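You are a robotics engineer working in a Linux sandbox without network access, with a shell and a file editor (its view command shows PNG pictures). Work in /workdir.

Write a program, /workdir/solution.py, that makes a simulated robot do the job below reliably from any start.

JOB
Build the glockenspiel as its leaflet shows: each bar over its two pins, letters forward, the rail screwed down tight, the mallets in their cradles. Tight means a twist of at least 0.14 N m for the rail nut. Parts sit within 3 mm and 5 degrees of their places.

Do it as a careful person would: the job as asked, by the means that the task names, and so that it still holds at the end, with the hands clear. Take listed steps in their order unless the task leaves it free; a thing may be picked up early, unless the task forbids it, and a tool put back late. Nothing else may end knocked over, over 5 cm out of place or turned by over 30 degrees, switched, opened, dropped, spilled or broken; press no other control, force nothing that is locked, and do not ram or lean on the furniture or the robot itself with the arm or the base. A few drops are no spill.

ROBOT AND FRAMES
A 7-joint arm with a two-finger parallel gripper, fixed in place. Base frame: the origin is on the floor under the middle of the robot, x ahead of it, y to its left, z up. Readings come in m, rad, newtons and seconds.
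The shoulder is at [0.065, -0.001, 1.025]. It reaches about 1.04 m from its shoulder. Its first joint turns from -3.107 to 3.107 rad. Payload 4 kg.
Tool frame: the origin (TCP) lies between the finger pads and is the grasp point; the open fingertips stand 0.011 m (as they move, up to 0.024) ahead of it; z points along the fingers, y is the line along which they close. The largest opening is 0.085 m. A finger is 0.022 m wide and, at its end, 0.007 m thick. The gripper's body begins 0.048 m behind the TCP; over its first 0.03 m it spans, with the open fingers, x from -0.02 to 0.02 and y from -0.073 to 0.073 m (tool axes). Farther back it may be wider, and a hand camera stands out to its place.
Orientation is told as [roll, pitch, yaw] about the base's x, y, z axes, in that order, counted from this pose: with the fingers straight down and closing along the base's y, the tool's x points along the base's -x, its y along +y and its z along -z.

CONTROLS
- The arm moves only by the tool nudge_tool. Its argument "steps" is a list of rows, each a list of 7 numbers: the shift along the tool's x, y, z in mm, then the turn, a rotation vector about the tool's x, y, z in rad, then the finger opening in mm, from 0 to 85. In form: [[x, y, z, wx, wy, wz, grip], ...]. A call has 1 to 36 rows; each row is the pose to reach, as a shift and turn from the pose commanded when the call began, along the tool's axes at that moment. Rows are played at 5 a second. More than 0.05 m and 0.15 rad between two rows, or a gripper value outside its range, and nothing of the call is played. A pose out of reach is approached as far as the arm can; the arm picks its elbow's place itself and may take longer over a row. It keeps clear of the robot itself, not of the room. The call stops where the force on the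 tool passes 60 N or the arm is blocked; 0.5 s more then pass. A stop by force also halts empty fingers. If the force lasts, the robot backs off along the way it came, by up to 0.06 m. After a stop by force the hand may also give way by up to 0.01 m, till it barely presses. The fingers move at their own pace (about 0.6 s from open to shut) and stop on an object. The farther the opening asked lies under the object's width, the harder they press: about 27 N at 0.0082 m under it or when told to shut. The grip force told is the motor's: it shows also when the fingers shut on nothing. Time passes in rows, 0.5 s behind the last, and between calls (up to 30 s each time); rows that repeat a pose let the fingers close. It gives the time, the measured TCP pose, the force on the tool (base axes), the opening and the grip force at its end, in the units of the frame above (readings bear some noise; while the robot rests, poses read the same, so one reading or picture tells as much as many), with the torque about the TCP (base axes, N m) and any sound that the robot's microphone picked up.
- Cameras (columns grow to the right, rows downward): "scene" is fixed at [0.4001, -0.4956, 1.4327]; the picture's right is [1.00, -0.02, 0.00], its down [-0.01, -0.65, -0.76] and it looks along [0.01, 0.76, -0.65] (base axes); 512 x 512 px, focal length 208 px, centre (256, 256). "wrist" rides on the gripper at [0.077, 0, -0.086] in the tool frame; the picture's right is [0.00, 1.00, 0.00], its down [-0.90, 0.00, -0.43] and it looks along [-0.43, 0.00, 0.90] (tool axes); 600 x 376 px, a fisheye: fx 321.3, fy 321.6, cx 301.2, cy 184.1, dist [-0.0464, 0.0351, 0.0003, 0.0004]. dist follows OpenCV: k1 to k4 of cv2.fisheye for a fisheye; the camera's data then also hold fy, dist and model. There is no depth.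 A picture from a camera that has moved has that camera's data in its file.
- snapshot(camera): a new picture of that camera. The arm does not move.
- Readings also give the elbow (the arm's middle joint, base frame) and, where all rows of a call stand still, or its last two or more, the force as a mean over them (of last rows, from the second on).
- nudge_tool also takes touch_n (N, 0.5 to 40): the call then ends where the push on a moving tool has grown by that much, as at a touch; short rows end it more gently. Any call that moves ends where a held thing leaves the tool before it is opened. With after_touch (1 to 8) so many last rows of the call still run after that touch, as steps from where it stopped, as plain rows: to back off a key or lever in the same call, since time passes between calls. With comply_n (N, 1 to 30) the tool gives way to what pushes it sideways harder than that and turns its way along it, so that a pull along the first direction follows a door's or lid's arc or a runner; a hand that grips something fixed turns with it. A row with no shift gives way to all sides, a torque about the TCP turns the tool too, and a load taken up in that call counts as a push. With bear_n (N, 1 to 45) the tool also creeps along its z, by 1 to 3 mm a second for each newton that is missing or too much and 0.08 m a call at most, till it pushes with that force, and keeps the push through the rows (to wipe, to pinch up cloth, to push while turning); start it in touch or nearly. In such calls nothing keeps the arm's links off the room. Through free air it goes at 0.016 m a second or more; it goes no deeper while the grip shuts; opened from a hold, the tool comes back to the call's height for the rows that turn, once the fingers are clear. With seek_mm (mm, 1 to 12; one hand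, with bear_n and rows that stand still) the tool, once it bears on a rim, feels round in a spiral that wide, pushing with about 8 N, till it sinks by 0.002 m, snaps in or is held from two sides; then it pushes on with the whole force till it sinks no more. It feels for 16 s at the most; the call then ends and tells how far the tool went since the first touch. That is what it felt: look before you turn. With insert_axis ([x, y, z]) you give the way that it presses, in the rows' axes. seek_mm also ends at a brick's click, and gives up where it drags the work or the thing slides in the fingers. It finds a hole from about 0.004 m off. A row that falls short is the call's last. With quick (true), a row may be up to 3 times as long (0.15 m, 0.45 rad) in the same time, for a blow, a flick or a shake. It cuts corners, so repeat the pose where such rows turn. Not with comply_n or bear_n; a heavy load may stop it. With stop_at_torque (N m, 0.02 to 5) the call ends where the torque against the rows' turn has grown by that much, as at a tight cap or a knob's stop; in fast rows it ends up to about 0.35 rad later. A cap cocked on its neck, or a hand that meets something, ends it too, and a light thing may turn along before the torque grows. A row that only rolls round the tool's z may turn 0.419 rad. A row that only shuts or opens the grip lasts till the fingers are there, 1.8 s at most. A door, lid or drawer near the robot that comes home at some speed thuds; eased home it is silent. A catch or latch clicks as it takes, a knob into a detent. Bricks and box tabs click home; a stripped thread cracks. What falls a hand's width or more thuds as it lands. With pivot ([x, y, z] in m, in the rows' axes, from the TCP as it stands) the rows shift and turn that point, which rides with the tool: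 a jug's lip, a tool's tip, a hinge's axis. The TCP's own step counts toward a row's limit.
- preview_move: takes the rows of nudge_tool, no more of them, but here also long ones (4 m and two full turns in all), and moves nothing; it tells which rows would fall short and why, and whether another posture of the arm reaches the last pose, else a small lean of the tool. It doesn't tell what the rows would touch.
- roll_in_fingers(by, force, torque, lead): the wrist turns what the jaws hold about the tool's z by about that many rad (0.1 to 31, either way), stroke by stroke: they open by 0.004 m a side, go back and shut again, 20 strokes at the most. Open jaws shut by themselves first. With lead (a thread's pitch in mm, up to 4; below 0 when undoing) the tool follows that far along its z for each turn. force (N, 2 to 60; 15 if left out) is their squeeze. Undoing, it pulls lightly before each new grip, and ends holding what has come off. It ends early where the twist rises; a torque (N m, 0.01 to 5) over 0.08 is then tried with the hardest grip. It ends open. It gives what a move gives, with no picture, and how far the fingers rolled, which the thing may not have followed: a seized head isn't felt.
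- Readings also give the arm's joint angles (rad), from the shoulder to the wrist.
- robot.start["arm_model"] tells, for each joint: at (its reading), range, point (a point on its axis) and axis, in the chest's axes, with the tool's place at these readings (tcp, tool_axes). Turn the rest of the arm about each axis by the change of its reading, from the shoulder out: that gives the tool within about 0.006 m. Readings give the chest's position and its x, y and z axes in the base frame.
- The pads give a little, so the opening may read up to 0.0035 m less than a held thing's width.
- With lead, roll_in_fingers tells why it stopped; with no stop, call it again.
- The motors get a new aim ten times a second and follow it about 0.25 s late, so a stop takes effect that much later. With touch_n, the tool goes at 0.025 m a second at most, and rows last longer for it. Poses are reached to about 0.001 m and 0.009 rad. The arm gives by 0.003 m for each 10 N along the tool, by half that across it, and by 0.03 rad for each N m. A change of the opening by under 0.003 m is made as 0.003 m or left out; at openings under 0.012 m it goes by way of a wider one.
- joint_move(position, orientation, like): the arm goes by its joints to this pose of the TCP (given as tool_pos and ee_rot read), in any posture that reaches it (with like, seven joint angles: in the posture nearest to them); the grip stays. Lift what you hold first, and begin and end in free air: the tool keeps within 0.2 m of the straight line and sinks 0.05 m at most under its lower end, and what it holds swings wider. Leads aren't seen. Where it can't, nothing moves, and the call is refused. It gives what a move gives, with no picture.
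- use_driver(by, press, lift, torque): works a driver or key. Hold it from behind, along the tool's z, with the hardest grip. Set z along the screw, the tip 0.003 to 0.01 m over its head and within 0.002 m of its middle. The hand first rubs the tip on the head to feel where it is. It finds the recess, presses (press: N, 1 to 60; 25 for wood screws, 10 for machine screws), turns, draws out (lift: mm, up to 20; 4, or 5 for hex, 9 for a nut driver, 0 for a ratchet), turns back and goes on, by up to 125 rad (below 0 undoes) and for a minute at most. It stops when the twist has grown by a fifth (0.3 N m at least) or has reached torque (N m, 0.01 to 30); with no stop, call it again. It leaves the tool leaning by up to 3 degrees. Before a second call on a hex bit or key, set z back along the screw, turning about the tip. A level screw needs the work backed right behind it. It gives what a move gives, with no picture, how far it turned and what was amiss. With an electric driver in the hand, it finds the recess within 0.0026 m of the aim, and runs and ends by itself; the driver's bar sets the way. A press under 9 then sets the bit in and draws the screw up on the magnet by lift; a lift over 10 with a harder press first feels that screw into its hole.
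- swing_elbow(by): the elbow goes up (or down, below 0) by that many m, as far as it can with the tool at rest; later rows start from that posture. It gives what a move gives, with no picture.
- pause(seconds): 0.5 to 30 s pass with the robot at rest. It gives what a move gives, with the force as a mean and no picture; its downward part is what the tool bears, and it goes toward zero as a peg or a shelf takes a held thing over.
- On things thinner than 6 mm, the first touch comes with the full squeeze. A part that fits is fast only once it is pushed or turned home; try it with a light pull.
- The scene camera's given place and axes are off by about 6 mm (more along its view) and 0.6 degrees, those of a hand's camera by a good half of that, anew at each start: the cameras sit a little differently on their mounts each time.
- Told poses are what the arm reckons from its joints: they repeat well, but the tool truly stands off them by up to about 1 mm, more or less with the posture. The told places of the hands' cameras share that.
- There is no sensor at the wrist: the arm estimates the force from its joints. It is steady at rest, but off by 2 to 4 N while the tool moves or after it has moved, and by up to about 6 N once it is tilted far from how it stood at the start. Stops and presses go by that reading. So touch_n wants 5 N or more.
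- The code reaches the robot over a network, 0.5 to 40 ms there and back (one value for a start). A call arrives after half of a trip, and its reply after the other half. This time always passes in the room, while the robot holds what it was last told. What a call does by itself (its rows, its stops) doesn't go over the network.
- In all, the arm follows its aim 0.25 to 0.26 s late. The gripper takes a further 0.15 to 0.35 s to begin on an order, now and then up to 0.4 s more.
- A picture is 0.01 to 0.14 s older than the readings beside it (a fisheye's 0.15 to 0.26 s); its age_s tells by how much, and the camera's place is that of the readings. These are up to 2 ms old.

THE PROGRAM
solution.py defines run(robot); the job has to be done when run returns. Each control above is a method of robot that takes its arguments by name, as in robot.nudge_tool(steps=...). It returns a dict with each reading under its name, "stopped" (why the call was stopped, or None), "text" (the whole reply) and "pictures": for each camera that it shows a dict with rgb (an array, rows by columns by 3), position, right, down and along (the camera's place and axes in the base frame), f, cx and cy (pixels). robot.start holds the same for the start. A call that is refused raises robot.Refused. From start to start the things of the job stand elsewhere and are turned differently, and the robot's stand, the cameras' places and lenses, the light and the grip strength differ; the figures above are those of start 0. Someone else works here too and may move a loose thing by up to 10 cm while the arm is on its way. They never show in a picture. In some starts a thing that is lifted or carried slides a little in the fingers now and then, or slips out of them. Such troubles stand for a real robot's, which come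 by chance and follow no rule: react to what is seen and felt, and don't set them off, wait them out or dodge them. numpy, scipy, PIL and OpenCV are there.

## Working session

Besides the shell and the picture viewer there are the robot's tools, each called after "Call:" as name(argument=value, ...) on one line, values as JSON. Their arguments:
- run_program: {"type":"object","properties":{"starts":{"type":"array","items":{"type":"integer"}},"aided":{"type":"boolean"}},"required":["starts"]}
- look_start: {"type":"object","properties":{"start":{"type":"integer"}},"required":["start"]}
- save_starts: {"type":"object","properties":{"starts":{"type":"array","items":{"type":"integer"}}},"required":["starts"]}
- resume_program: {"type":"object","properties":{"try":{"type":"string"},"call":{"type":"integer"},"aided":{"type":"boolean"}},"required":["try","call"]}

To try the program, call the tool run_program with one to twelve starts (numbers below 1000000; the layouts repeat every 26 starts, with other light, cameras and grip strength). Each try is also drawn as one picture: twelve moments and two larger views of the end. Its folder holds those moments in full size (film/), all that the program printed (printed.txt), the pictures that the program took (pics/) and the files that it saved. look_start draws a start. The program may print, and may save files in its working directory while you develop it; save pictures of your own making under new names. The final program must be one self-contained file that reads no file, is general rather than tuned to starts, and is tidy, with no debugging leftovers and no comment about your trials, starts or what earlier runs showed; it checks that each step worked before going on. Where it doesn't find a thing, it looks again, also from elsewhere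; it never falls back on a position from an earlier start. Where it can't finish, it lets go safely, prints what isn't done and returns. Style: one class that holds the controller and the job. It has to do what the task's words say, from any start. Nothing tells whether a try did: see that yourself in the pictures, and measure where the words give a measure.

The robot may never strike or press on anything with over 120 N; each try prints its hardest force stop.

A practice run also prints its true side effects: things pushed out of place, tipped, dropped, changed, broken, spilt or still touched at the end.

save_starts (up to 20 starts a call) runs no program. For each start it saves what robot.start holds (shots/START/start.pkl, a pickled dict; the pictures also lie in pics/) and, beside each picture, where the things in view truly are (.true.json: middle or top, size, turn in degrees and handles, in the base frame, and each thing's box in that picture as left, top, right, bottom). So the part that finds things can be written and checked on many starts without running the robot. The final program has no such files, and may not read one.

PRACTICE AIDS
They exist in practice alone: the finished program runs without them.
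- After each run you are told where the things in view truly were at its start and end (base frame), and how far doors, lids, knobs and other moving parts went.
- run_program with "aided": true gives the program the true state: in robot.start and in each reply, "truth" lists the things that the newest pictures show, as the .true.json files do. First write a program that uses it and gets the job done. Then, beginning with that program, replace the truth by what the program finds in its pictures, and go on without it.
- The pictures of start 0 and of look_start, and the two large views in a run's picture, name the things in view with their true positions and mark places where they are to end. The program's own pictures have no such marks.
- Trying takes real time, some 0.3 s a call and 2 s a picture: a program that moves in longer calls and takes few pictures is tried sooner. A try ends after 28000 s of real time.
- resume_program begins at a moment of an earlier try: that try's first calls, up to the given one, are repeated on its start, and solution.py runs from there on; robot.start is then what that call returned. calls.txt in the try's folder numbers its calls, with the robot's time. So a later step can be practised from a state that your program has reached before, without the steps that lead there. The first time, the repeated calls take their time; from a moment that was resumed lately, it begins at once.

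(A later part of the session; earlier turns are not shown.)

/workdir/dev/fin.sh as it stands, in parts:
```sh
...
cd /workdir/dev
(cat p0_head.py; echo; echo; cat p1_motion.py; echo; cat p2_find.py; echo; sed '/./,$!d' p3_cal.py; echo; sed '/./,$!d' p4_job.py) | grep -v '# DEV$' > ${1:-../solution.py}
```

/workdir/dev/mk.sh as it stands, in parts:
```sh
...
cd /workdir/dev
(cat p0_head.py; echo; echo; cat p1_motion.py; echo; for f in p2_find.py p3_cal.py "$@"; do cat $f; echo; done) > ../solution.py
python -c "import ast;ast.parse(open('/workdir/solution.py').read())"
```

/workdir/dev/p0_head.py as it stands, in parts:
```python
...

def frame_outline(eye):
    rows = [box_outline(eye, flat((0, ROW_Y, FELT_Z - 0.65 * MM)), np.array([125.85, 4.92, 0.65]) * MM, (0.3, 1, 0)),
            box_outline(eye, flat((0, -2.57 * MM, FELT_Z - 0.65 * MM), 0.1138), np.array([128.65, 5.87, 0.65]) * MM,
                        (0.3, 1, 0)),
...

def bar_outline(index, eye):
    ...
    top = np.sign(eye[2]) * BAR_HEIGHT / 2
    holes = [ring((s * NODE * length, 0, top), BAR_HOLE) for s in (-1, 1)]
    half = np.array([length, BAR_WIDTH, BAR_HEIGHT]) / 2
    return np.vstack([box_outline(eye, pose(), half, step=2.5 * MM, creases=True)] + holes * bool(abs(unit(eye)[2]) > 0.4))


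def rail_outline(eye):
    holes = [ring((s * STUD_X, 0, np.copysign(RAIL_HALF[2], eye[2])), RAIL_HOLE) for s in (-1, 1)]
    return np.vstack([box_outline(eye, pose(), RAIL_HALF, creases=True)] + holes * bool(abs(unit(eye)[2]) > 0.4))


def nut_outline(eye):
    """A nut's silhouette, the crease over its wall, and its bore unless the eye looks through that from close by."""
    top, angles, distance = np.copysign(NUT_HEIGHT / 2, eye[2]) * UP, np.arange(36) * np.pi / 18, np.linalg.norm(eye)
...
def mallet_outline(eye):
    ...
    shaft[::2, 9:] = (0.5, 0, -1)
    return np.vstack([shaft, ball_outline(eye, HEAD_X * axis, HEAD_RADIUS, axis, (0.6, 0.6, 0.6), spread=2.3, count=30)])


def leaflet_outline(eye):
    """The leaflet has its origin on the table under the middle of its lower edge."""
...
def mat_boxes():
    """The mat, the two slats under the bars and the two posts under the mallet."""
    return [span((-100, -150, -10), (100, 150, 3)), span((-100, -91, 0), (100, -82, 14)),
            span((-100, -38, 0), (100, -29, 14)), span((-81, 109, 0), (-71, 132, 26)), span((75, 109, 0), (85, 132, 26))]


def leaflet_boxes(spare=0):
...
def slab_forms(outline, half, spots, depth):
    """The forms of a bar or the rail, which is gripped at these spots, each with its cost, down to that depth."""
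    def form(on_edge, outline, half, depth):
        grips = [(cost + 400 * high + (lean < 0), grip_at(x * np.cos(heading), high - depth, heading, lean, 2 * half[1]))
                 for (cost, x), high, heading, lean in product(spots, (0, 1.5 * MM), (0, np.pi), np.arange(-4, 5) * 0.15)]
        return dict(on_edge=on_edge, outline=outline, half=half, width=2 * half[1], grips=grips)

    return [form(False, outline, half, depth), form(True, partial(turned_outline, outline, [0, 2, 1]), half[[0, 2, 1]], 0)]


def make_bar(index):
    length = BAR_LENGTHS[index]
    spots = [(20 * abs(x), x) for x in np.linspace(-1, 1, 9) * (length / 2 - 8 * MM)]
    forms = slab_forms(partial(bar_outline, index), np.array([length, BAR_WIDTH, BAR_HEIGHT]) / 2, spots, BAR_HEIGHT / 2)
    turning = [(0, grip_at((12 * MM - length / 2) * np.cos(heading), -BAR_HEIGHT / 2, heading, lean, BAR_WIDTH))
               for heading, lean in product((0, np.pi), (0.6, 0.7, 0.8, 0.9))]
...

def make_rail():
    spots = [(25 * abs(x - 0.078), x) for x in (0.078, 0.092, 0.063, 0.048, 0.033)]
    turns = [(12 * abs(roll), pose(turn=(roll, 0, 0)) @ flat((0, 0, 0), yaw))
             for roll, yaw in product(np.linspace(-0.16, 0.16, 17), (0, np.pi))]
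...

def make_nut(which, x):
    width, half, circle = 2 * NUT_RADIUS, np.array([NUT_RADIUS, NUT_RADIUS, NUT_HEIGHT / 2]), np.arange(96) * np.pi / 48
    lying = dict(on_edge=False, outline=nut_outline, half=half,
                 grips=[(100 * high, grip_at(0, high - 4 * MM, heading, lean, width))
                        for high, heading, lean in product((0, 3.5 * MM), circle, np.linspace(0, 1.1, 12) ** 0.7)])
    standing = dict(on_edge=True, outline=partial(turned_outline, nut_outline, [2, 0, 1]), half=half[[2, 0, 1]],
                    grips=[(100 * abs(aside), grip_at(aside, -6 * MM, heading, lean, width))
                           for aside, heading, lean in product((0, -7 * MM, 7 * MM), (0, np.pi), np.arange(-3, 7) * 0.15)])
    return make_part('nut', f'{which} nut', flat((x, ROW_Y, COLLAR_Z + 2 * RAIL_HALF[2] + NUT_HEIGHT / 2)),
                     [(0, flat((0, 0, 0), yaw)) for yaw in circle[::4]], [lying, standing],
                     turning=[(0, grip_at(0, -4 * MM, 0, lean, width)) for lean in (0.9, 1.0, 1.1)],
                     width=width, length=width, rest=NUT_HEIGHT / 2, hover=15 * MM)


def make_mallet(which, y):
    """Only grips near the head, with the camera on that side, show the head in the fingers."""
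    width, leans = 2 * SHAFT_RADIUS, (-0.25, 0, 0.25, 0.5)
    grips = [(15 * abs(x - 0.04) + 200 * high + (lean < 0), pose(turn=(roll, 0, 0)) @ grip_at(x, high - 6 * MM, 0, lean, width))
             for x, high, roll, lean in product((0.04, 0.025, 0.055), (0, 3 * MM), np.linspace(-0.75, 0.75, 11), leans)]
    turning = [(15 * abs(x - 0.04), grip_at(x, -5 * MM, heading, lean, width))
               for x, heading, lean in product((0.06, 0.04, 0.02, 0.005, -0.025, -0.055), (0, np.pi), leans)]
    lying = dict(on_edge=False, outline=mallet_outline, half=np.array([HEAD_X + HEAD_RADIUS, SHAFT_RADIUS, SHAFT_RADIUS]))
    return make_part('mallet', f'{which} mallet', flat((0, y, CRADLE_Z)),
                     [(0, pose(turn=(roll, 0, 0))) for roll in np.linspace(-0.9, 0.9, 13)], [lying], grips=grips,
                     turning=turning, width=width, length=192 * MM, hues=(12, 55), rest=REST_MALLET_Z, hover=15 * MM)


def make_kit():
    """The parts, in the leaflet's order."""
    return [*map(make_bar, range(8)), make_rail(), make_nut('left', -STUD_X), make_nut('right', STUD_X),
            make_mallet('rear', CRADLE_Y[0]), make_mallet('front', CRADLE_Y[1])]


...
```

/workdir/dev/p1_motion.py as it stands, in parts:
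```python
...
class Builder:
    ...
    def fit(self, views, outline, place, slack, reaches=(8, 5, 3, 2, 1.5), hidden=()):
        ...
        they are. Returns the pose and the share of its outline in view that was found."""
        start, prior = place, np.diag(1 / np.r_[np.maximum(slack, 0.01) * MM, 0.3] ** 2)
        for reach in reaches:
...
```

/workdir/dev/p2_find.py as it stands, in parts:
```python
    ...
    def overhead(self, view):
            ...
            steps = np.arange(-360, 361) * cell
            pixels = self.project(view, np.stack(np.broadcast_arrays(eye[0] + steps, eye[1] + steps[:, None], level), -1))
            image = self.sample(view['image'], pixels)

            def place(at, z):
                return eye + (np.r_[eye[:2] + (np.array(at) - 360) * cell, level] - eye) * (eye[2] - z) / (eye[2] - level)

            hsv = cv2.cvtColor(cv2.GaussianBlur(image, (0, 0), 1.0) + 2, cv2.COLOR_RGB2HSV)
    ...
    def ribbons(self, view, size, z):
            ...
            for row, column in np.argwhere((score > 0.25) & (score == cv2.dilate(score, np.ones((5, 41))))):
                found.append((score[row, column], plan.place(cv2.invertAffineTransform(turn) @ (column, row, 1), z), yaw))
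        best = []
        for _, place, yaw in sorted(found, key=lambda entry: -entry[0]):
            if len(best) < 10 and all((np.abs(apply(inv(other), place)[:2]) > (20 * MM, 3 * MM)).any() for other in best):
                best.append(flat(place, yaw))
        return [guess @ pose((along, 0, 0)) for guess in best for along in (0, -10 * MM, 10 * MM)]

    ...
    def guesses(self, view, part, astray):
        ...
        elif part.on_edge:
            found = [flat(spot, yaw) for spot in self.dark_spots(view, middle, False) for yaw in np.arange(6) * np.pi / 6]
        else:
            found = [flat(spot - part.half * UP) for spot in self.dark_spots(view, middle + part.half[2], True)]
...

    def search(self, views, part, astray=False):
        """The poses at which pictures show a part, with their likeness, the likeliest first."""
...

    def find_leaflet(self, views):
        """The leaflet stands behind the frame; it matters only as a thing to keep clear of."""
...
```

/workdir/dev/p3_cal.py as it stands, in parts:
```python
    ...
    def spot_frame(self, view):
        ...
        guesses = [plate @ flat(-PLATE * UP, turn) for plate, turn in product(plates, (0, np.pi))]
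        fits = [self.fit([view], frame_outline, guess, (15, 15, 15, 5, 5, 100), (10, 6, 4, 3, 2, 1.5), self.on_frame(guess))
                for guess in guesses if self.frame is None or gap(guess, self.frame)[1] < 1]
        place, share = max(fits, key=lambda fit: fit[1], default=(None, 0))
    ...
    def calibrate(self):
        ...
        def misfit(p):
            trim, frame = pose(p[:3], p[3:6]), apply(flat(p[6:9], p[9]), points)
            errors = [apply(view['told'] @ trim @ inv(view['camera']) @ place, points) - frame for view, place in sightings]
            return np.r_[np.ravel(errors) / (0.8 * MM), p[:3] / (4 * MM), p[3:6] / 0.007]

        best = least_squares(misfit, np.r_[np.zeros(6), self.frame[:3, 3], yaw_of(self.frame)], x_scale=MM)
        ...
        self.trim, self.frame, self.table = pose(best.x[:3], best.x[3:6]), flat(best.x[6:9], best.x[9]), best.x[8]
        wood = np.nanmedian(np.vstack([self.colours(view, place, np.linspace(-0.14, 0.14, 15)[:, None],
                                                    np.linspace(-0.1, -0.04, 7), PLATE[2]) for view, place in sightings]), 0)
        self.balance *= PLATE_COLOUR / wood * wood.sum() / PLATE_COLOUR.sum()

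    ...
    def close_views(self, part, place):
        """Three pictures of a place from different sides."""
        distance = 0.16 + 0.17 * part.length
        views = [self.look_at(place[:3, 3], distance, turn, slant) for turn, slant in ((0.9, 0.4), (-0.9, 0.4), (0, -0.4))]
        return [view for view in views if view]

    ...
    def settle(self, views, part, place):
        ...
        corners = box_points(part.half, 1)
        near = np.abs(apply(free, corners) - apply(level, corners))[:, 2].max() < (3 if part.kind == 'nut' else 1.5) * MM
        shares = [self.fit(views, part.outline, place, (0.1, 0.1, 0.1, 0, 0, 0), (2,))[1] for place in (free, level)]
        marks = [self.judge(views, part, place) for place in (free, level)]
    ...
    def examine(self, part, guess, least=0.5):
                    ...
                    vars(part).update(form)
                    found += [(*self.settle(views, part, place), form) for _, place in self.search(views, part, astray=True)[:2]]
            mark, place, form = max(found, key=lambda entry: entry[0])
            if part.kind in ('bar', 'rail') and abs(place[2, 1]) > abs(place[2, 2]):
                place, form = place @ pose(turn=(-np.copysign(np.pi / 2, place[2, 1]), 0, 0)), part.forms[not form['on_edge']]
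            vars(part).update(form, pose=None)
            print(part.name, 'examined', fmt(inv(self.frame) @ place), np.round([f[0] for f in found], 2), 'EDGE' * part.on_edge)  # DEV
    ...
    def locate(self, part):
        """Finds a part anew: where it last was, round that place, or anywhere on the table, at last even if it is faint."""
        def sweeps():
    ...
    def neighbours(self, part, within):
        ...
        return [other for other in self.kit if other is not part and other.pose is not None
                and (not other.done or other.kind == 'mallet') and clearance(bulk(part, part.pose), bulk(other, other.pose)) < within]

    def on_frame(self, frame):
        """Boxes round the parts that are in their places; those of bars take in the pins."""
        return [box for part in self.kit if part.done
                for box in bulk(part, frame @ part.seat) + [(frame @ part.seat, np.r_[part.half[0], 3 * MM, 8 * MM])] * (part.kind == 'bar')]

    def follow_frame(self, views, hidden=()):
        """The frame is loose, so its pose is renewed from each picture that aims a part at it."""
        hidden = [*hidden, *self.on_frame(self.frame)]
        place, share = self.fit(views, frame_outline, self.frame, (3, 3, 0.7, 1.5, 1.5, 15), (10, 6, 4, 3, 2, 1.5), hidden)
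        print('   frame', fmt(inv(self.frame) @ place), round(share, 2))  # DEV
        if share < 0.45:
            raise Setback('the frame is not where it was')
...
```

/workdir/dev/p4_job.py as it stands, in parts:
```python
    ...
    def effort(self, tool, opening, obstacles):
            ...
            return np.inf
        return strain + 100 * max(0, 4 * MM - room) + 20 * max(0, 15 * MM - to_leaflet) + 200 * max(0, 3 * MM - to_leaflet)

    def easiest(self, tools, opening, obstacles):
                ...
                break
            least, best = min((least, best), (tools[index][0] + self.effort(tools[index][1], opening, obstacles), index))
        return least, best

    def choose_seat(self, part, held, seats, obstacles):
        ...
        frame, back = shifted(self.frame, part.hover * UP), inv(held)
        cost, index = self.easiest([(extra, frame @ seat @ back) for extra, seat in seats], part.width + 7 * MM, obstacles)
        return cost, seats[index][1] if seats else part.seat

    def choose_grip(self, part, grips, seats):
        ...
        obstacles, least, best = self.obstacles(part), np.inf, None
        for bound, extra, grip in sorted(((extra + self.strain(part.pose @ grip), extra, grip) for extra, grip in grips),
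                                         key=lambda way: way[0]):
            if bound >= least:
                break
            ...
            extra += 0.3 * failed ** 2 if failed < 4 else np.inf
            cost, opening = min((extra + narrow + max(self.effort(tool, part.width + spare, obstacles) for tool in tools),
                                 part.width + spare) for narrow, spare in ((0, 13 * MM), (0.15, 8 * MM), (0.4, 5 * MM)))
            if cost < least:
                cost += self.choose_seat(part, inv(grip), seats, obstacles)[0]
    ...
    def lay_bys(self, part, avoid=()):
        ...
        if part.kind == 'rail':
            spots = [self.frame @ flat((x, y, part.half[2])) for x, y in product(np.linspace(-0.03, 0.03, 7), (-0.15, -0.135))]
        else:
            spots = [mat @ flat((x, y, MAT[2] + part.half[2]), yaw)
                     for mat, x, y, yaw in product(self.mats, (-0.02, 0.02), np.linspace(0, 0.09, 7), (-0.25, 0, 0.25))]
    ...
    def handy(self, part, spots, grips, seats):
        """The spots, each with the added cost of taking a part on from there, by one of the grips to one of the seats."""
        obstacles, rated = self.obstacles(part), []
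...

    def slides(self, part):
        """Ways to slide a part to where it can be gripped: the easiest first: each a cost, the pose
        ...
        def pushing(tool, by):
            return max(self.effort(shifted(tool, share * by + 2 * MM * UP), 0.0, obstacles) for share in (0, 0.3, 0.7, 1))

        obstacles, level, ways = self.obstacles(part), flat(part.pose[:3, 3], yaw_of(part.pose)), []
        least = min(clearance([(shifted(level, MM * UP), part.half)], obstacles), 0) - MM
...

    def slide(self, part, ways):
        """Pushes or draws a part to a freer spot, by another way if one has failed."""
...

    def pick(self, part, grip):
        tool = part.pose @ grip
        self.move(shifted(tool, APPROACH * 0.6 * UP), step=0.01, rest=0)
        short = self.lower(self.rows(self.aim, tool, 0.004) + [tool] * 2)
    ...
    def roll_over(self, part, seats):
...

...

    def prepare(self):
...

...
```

```bash
cd /workdir/dev; python - <<'E'
from ed import *
f='p0_head.py'
sub(f,"""    holes = [ring((s * NODE * length, 0, top), BAR_HOLE) for s in (-1, 1)]
""","""    holes = [ring((s * NODE * length, 0, top), BAR_HOLE) for s in (-1, 1) if abs(unit(eye)[2]) > 0.4]
""")
sub(f,"np.vstack([box_outline(eye, pose(), half, step=2.5 * MM, creases=True)] + holes * bool(abs(unit(eye)[2]) > 0.4))","np.vstack([box_outline(eye, pose(), half, step=2.5 * MM, creases=True), *holes])")
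between(f,"def rail_outline","def nut_outline",'''def rail_outline(eye):
    top = np.copysign(RAIL_HALF[2], eye[2])
    holes = [ring((s * STUD_X, 0, top), RAIL_HOLE) for s in (-1, 1) if abs(unit(eye)[2]) > 0.4]
    return np.vstack([box_outline(eye, pose(), RAIL_HALF, creases=True), *holes])


''')
sub(f,"""    return np.vstack([shaft, ball_outline(eye, HEAD_X * axis, HEAD_RADIUS, axis, (0.6, 0.6, 0.6), spread=2.3, count=30)])
""","""    head = ball_outline(eye, HEAD_X * axis, HEAD_RADIUS, axis, (0.6, 0.6, 0.6), spread=2.3, count=30)
    return np.vstack([shaft, head])
""")
sub(f,"""    return [span((-100, -150, -10), (100, 150, 3)), span((-100, -91, 0), (100, -82, 14)),
            span((-100, -38, 0), (100, -29, 14)), span((-81, 109, 0), (-71, 132, 26)), span((75, 109, 0), (85, 132, 26))]
""","""    return [span((-100, -150, -10), (100, 150, 3)),
            span((-100, -91, 0), (100, -82, 14)), span((-100, -38, 0), (100, -29, 14)),
            span((-81, 109, 0), (-71, 132, 26)), span((75, 109, 0), (85, 132, 26))]
""")
between(f,"    def form(on_edge","def make_bar",'''    def form(on_edge, outline, half, depth):
        width, leans = 2 * half[1], np.arange(-4, 5) * 0.15
        grips = [(cost + 400 * high + (lean < 0), grip_at(x * np.cos(heading), high - depth, heading, lean, width))
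                 for (cost, x), high, heading, lean in product(spots, (0, 1.5 * MM), (0, np.pi), leans)]
        return dict(on_edge=on_edge, outline=outline, half=half, width=width, grips=grips)

    order = [0, 2, 1]
    return [form(False, outline, half, depth), form(True, partial(turned_outline, outline, order), half[order], 0)]


''')
sub(f,"""    forms = slab_forms(partial(bar_outline, index), np.array([length, BAR_WIDTH, BAR_HEIGHT]) / 2, spots, BAR_HEIGHT / 2)
""","""    half = np.array([length, BAR_WIDTH, BAR_HEIGHT]) / 2
    forms = slab_forms(partial(bar_outline, index), half, spots, half[2])
""")
sub(f,"def make_bar(index):\n",'def make_bar(index):\n    """A bar is best gripped in its middle; to turn it over, the leaning fingers take it by one end."""\n')
sub(f,"def make_rail():\n",'def make_rail():\n    """The rail goes on either way round, and may be rolled a little where the hand has to lean."""\n')
between(f,"def make_nut(","def make_kit",'''def make_nut(which, x):
    """A lying nut may be gripped from any side; one that stands on its rim is gripped across that."""
    width, half = 2 * NUT_RADIUS, np.array([NUT_RADIUS, NUT_RADIUS, NUT_HEIGHT / 2])
    circle, leans = np.arange(96) * np.pi / 48, np.arange(-3, 7) * 0.15
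    lying = dict(on_edge=False, outline=nut_outline, half=half,
                 grips=[(100 * high, grip_at(0, high - 4 * MM, heading, lean, width))
                        for high, heading, lean in product((0, 3.5 * MM), circle, np.linspace(0, 1.1, 12) ** 0.7)])
    standing = dict(on_edge=True, outline=partial(turned_outline, nut_outline, [2, 0, 1]), half=half[[2, 0, 1]],
                    grips=[(100 * abs(aside), grip_at(aside, -6 * MM, heading, lean, width))
                           for aside, heading, lean in product((0, -7 * MM, 7 * MM), (0, np.pi), leans)])
    return make_part('nut', f'{which} nut', flat((x, ROW_Y, COLLAR_Z + 2 * RAIL_HALF[2] + NUT_HEIGHT / 2)),
                     [(0, flat((0, 0, 0), yaw)) for yaw in circle[::4]], [lying, standing],
                     turning=[(0, grip_at(0, -4 * MM, 0, lean, width)) for lean in (0.9, 1.0, 1.1)],
                     width=width, length=width, rest=NUT_HEIGHT / 2, hover=15 * MM)


def make_mallet(which, y):
    """Only grips near the head, with the camera on that side, show the head in the fingers."""
    width, half = 2 * SHAFT_RADIUS, np.array([HEAD_X + HEAD_RADIUS, SHAFT_RADIUS, SHAFT_RADIUS])
    rolls, leans = np.linspace(-0.75, 0.75, 11), (-0.25, 0, 0.25, 0.5)
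    grips = [(15 * abs(x - 0.04) + 200 * high + (lean < 0),
              pose(turn=(roll, 0, 0)) @ grip_at(x, high - 6 * MM, 0, lean, width))
             for x, high, roll, lean in product((0.04, 0.025, 0.055), (0, 3 * MM), rolls, leans)]
    turning = [(15 * abs(x - 0.04), grip_at(x, -5 * MM, heading, lean, width))
               for x, heading, lean in product((0.06, 0.04, 0.02, 0.005, -0.025, -0.055), (0, np.pi), leans)]
    lying = dict(on_edge=False, outline=mallet_outline, half=half)
    return make_part('mallet', f'{which} mallet', flat((0, y, CRADLE_Z)),
                     [(0, pose(turn=(roll, 0, 0))) for roll in np.linspace(-0.9, 0.9, 13)], [lying], grips=grips,
                     turning=turning, width=width, length=192 * MM, hues=(12, 55), rest=REST_MALLET_Z, hover=15 * MM)


''')
sub(f,"def frame_outline(eye):\n",'def frame_outline(eye):\n    """The two felts, the plate, the pins, and the studs with their collars."""\n')
sub(f,"def leaflet_outline(eye):","def leaflet_outline(_eye):")

f='p1_motion.py'
sub(f,"""        start, prior = place, np.diag(""","""        if not views:
            return place, 0.0
        start, prior = place, np.diag(""")

f='p2_find.py'
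sub(f,"""            pixels = self.project(view, np.stack(np.broadcast_arrays(eye[0] + steps, eye[1] + steps[:, None], level), -1))
""","""            grid = np.stack(np.broadcast_arrays(eye[0] + steps, eye[1] + steps[:, None], level), -1)
            pixels = self.project(view, grid)
""")
sub(f,"""                return eye + (np.r_[eye[:2] + (np.array(at) - 360) * cell, level] - eye) * (eye[2] - z) / (eye[2] - level)
""","""                return eye + np.r_[(np.array(at) - 360) * cell, level - eye[2]] * (eye[2] - z) / (eye[2] - level)
""")
sub(f,"""                found.append((score[row, column], plan.place(cv2.invertAffineTransform(turn) @ (column, row, 1), z), yaw))
""","""                place = plan.place(cv2.invertAffineTransform(turn) @ (column, row, 1), z)
                found.append((score[row, column], place, yaw))
""")
sub(f,"""            if len(best) < 10 and all((np.abs(apply(inv(other), place)[:2]) > (20 * MM, 3 * MM)).any() for other in best):
""","""            if len(best) < 10 and all((np.abs(apply(inv(other), place)[:2]) > (20 * MM, 3 * MM)).any()
                                      for other in best):
""")
sub(f,"""            found = [flat(spot, yaw) for spot in self.dark_spots(view, middle, False) for yaw in np.arange(6) * np.pi / 6]
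""","""            found = [flat(spot, k * np.pi / 6) for spot in self.dark_spots(view, middle, False) for k in range(6)]
""")
between(f,"    def search(self","    def find_leaflet",'''    def sharpen(self, view, part, guess, astray):
        """Fits a rough pose for a part to the picture that it was taken from."""
        if part.kind in ('bar', 'rail'):
            tip = 50 if astray else 5
            return self.fit([view], part.outline, guess, (8, 8, 5, 200 if part.on_edge else tip, tip, 100))[0]
        if part.kind == 'mallet':
            return self.fit([view], part.outline, guess, (6, 3, 2, 0, 5, 20), (3, 2) if astray else (5, 3, 2))[0]
        if part.on_edge:
            return max((self.fit([view], part.outline, guess, (5, 5, 0, 0, 0, 300), reaches)
                        for reaches in ((12, 8, 5, 3, 2), (6, 4, 2))), key=lambda fit: fit[1])[0]
        if self.likeness(view, part, guess) > 0.15:
            return self.fit([view], part.outline, guess, (2, 2, 0, 0, 0, 0), (3, 2))[0]
        return guess

    def search(self, views, part, astray=False):
        """The poses at which pictures show a part, with their likeness, the likeliest first."""
        found, tip = [], 100 if astray else 10
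        slack = {'nut': (3, 3, 3, 0, 0, 60), 'mallet': (5, 5, 4, 0, tip, 30)}.get(part.kind, (5, 5, 4, tip, tip, 30))
        for view in views:
            for guess in self.guesses(view, part, astray):
                if not self.shows(view, part, guess) or any(gap(guess, other)[0] < 8 * MM and mark > 0.8
                                                            for mark, other in found):
                    continue
                guess = self.sharpen(view, part, guess, astray)
                if self.likeness(view, part, guess) < 0.5:
                    continue
                if astray:
                    starts = [(guess, slack, (8, 6, 4, 3, 2)), (guess, slack, (3, 2))]
                else:
                    level = flat((*guess[:2, 3], self.table + part.rest), yaw_of(guess))
                    starts = [(guess, slack, (6, 4, 3, 2)),
                              (level, np.multiply(slack, (1, 1, 0, 0, 0, 1)), (6, 4, 3, 2))]
                showing = [other for other in views if other is view or self.shows(other, part, guess)]
                places = [self.fit(showing, part.outline, *start)[0] for start in starts]
                found += [(self.judge(views, part, place), place) for place in places if self.vacant(part, place)]
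        return sorted(found, key=lambda entry: -entry[0])

''')

f='p3_cal.py'
sub(f,"""        fits = [self.fit([view], frame_outline, guess, (15, 15, 15, 5, 5, 100), (10, 6, 4, 3, 2, 1.5), self.on_frame(guess))
""","""        slack, reaches = (15, 15, 15, 5, 5, 100), (10, 6, 4, 3, 2, 1.5)
        fits = [self.fit([view], frame_outline, guess, slack, reaches, self.on_frame(guess))
""")
sub(f,"""            errors = [apply(view['told'] @ trim @ inv(view['camera']) @ place, points) - frame for view, place in sightings]
""","""            errors = [apply(view['told'] @ trim @ inv(view['camera']) @ place, points) - frame
                      for view, place in sightings]
""")
sub(f,"""        wood = np.nanmedian(np.vstack([self.colours(view, place, np.linspace(-0.14, 0.14, 15)[:, None],
                                                    np.linspace(-0.1, -0.04, 7), PLATE[2]) for view, place in sightings]), 0)
""","""        xs, ys = np.linspace(-0.14, 0.14, 15)[:, None], np.linspace(-0.1, -0.04, 7)
        wood = np.nanmedian(np.vstack([self.colours(view, place, xs, ys, PLATE[2]) for view, place in sightings]), 0)
""")
sub(f,"""        distance = 0.16 + 0.17 * part.length
        views = [self.look_at(place[:3, 3], distance, turn, slant) for turn, slant in ((0.9, 0.4), (-0.9, 0.4), (0, -0.4))]
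""","""        views = [self.look_at(place[:3, 3], 0.16 + 0.17 * part.length, turn, slant)
                 for turn, slant in ((0.9, 0.4), (-0.9, 0.4), (0, -0.4))]
""")
sub(f,"""        near = np.abs(apply(free, corners) - apply(level, corners))[:, 2].max() < (3 if part.kind == 'nut' else 1.5) * MM
""","""        apart = np.abs(apply(free, corners) - apply(level, corners))[:, 2].max()
        near = apart < (3 if part.kind == 'nut' else 1.5) * MM
""")
sub(f,"""                    found += [(*self.settle(views, part, place), form) for _, place in self.search(views, part, astray=True)[:2]]
""","""                    found += [(*self.settle(views, part, place), form)
                              for _, place in self.search(views, part, astray=True)[:2]]
""")
sub(f,"""                place, form = place @ pose(turn=(-np.copysign(np.pi / 2, place[2, 1]), 0, 0)), part.forms[not form['on_edge']]
""","""                place = place @ pose(turn=(-np.copysign(np.pi / 2, place[2, 1]), 0, 0))
                form = part.forms[not form['on_edge']]
""")
sub(f,"Finds a part anew: where it last was, round that place, or anywhere on the table, at last even if it is faint.","Finds a part anew: where it last was, round that place, or anywhere on the table, even if it is faint.")
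sub(f,"""                and (not other.done or other.kind == 'mallet') and clearance(""","""                and (not other.done or other.kind == 'mallet')
                and clearance(""")
sub(f,"""        return [box for part in self.kit if part.done
                for box in bulk(part, frame @ part.seat) + [(frame @ part.seat, np.r_[part.half[0], 3 * MM, 8 * MM])] * (part.kind == 'bar')]
""","""        done = [part for part in self.kit if part.done]
        return ([box for part in done for box in bulk(part, frame @ part.seat)]
                + [(frame @ part.seat, np.r_[part.half[0], 3 * MM, 8 * MM]) for part in done if part.kind == 'bar'])
""")
sub(f,"""        hidden = [*hidden, *self.on_frame(self.frame)]
        place, share = self.fit(views, frame_outline, self.frame, (3, 3, 0.7, 1.5, 1.5, 15), (10, 6, 4, 3, 2, 1.5), hidden)
""","""        place, share = self.fit(views, frame_outline, self.frame, (3, 3, 0.7, 1.5, 1.5, 15), (10, 6, 4, 3, 2, 1.5),
                                [*hidden, *self.on_frame(self.frame)])
""")

f='p4_job.py'
sub(f,"""        return strain + 100 * max(0, 4 * MM - room) + 20 * max(0, 15 * MM - to_leaflet) + 200 * max(0, 3 * MM - to_leaflet)
""","""        return (strain + 100 * max(0, 4 * MM - room)
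                + 20 * max(0, 15 * MM - to_leaflet) + 200 * max(0, 3 * MM - to_leaflet))
""")
sub(f,"""            least, best = min((least, best), (tools[index][0] + self.effort(tools[index][1], opening, obstacles), index))
""","""            cost, tool = tools[index]
            least, best = min((least, best), (cost + self.effort(tool, opening, obstacles), index))
""")
sub(f,"""        cost, index = self.easiest([(extra, frame @ seat @ back) for extra, seat in seats], part.width + 7 * MM, obstacles)
""","""        tools = [(extra, frame @ seat @ back) for extra, seat in seats]
        cost, index = self.easiest(tools, part.width + 7 * MM, obstacles)
""")
sub(f,"""        for bound, extra, grip in sorted(((extra + self.strain(part.pose @ grip), extra, grip) for extra, grip in grips),
                                         key=lambda way: way[0]):
""","""        ways = [(extra + self.strain(part.pose @ grip), extra, grip) for extra, grip in grips]
        openings = [(0, part.width + 13 * MM), (0.15, part.width + 8 * MM), (0.4, part.width + 5 * MM)]
        for bound, extra, grip in sorted(ways, key=lambda way: way[0]):
""")
sub(f,"""            cost, opening = min((extra + narrow + max(self.effort(tool, part.width + spare, obstacles) for tool in tools),
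                                 part.width + spare) for narrow, spare in ((0, 13 * MM), (0.15, 8 * MM), (0.4, 5 * MM)))
""","""            cost, opening = min((extra + narrow + max(self.effort(tool, opening, obstacles) for tool in tools), opening)
                                for narrow, opening in openings)
""")
sub(f,"""            spots = [self.frame @ flat((x, y, part.half[2])) for x, y in product(np.linspace(-0.03, 0.03, 7), (-0.15, -0.135))]
""","""            spots = [self.frame @ flat((x, y, part.half[2]))
                     for x, y in product(np.linspace(-0.03, 0.03, 7), (-0.15, -0.135))]
""")
sub(f,"The spots, each with the added cost of taking a part on from there, by one of the grips to one of the seats.","The spots, each with the added cost of taking a part on from there by one of the grips to a seat.")
between(f,"    def slides(self","    def slide(self",'''    def pushes(self, part, way, by, spots, turns, obstacles):
        """The cost and the pose of the easiest push with the shut fingers, at one of some spots in the axes `way`."""
        def effort(tool):
            return max(self.effort(shifted(tool, share * by + 2 * MM * UP), 0.0, obstacles) for share in (0, 0.3, 0.7, 1))

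        tools = [way @ pose(spot) @ grip_at(0, 0, turn, lean, 0.0)
                 for spot, turn, lean in product(spots, turns, (0, 0.3, 0.6, 0.9))]
        return min(((effort(tool), tool) for tool in tools), key=lambda push: push[0])

    def slides(self, part):
        """Ways to slide a part to where it can be gripped, the easiest first: each a cost, the pose
        of the shut fingers behind the part or on its top, which of the two it is, and the shift."""
        obstacles, level, ways = self.obstacles(part), flat(part.pose[:3, 3], yaw_of(part.pose)), []
        least = min(clearance([(shifted(level, MM * UP), part.half)], obstacles), 0) - MM
        front = min(apply(inv(self.frame), level[:3, 3])[1], -0.15) - 5 * MM
        turns = np.arange(16) * np.pi / 8
        for angle in turns[::2]:
            way, square = level @ flat((0, 0, 0), angle), abs(np.sin(2 * angle)) < 0.5
            depth = part.half[round(abs(np.sin(angle)))]
            topples = part.on_edge and square and depth == part.half.min()
            for distance in np.arange(15, 125, 10) * MM:
                there = shifted(level, distance * way[:3, 0])
                if (clearance([(shifted(there, MM * UP), part.half)], obstacles) < least
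                        or apply(inv(self.frame), there[:3, 3])[1] < front):
                    break
                if clearance(bulk(part, shifted(there, 20 * MM * UP)), obstacles) < 0:
                    continue
                if topples or any(self.effort(there @ grip, part.width + 11 * MM, obstacles) < 2.5
                                  for _, grip in part.grips):
                    by = (distance + 6 * MM) * way[:3, 0]
                    cost, tool = self.easiest_push(way, by, [part.half * UP], turns, obstacles)
                    ways.append((cost + 10 * distance + 1, tool, True, by))
                    if part.kind == 'nut' or square:
                        high = part.half[2] - 6 * MM if topples else MM - part.half[2]
                        spots = [(-depth - 15 * MM, side, high) for side in (0, -5 * MM, 5 * MM)]
                        cost, tool = self.easiest_push(way, by, spots, turns[::4], obstacles)
                        ways.append((cost + 10 * distance, tool, False, by))
                    break
        return sorted((way for way in ways if way[0] < np.inf), key=lambda way: way[0])

''')
sub(f,"def pushes(self, part, way,","def easiest_push(self, way,")
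sub(f,"""            return max(self.effort(shifted(tool, share * by + 2 * MM * UP), 0.0, obstacles) for share in (0, 0.3, 0.7, 1))
""","""            return max(self.effort(shifted(tool, share * by + 2 * MM * UP), 0.0, obstacles)
                       for share in (0, 0.3, 0.7, 1))
""")
sub(f,"Sets a nut that is upside down on its rim, or lays flat what stands on its edge, a nut with its +x face up.","Sets a nut that is upside down on its rim, or lays flat what stands on its edge, a nut its +x face up.")
sub(f,"The pose of a part at its seat, and how far its ends are beside and above that; infinite if it is not there.","A part's pose at its seat, and how far its ends are beside and above that; infinite if it is not there.")
sub(f,"    def pick(self, part, grip):\n",'    def pick(self, part, grip):\n        """Goes down round a part, closes the fingers on it and lifts it."""\n')
sub(f,"    def put(self, part, seats):\n",'    def put(self, part, seats):\n        """Sets the held part in its place and lets it go; if it does not go on, it is lifted and aimed anew."""\n')
sub(f,"    def prepare(self):\n",'    def prepare(self):\n        """Finds the frame, the leaflet and the parts."""\n')
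sub(f,"    def build(self):\n",'    def build(self):\n        """Does the leaflet\'s steps in their order, clears the hand away and tells how far the job got."""\n')
E
awk 'length>120{print FILENAME":"FNR": "$0}' p?_*.py | grep -v '# DEV$' | cut -c1-175; ./mk.sh p4_job.py dbg.py
cat > t_same.txt <<'E'
import types
def build(d):
    src=''.join(open(f'{d}/{f}').read()+'\n' for f in ('p0_head.py','p1_motion.py','p2_find.py','p3_cal.py','p4_job.py'))+open('dbg.py').read()
    M=types.ModuleType('sol_off'); exec(src,M.__dict__); M.print=lambda *a:None; return M
A,Bm=build('old/v63'),build('.')
def eq(a,b):
    if isinstance(a,(list,tuple)): return len(a)==len(b) and all(eq(x,y) for x,y in zip(a,b))
    if isinstance(a,dict): return all(eq(a[k],b[k]) for k in a)
    if callable(a): return True if hasattr(a,'__self__') else eq(a(np.array([.1,.05,.2])),b(np.array([.1,.05,.2]))) and eq(a(np.array([.1,.25,.05])),b(np.array([.1,.25,.05])))
    if a is None or isinstance(a,str): return a==b
    return np.allclose(a,b,atol=1e-7)
P('kit',all(eq(vars(p),vars(q)) for p,q in zip(A.make_kit(),Bm.make_kit())),eq(A.mat_boxes(),Bm.mat_boxes()))
for run,i,k,astray in (('062_start81',51,7,1),('058_start5',94,8,1),('058_start9',258,12,1),('058_start6',131,9,1),('058_start6',124,9,1),('063_start85',12,1,0),('063_start85',12,10,0),('063_start85',12,12,0)):
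    R=[]
    for M in (A,Bm):
        b,L=load(M,run); restore(b,L[i]); p=b.kit[k]; V=L[i-2:i+1]
        if i==131: vars(p).update(p.forms[1])
        if not astray: b.mats=L[20]['mats']; V=L[7:17]
        s=b.search(V,p,bool(astray)); p.pose=s[0][1] if s else p.pose
        R.append([s,b.slides(p),b.plan(p,b.errands),b.follow_frame(V) if k!=9 else 0,b.settle(V,p,p.pose)])
    P(run,i,[eq(x,y) for x,y in zip(*R)],len(R[0][0]),len(R[0][1]))
E
./py.sh < t_same.txt
```

```text
kit True True
062_start81 51 [True, True, True, True, True] 6 6
058_start5 94 [True, True, True, True, True] 0 11
058_start9 258 [True, False, True, True, True] 2 3
058_start6 131 [True, True, True, True, True] 0 9
058_start6 124 [True, True, True, True, True] 6 5
063_start85 12 [True, True, True, True, True] 4 12
063_start85 12 [True, True, True, True, True] 6 10
063_start85 12 [True, True, True, True, True] 4 7
```

```bash
cd /workdir/dev; ./fin.sh; mkdir -p old/v64; cp p?_*.py ../solution.py old/v64/; cd ..; python -c "import solution" && rm -rf __pycache__; grep -n "print(\|open(\|pickle\|truth\|DEV\|self.log\b" solution.py; awk 'length>120' solution.py | wc -l; wc solution.py; sed -n '/def screw/,/def set_down/p' solution.py; grep -n -B2 -A2 "# ------" solution.py | grep -c .
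```

```text
1743:                print(f'The {part.name}: {why}.')
1771:                print(f'Getting ready: {why}.')
1786:            print(f'Stopped: {why}.')
1791:        print('Not done: ' + ', '.join(missing) + '.' if missing else 'The glockenspiel is built.')
0
  1795  13006 100951 solution.py
    def screw(self, nut):
        """Turns a nut until it stands fast stroke after stroke, and looks whether it is down on the rail."""
        stroke, angle = self.choose_stroke(nut)
        self.unflip()
        self.travel(shifted(stroke[0], APPROACH * UP), 0.03)
        if self.lower(self.rows(self.aim, stroke[0], 0.004) + stroke[:1]) > 3 * MM:
            raise Setback('the fingers met something on their way down')
        fast = 0
        for _ in range(int(11 * 2 * np.pi / angle)):
            signs = self.twist(nut, stroke)
            fast = fast + signs if signs else 0
            if fast >= 4:
                break
        self.move(shifted(self.aim, APPROACH * UP), step=0.01)
        if fast < 4 or self.offset(self.close_views(nut, self.frame @ nut.seat), nut)[2] > 1.5 * MM:
            raise Setback('it is not yet tight on the rail')

    # ---------------------------------------------------------------- the job

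    def set_down(self):
59
```

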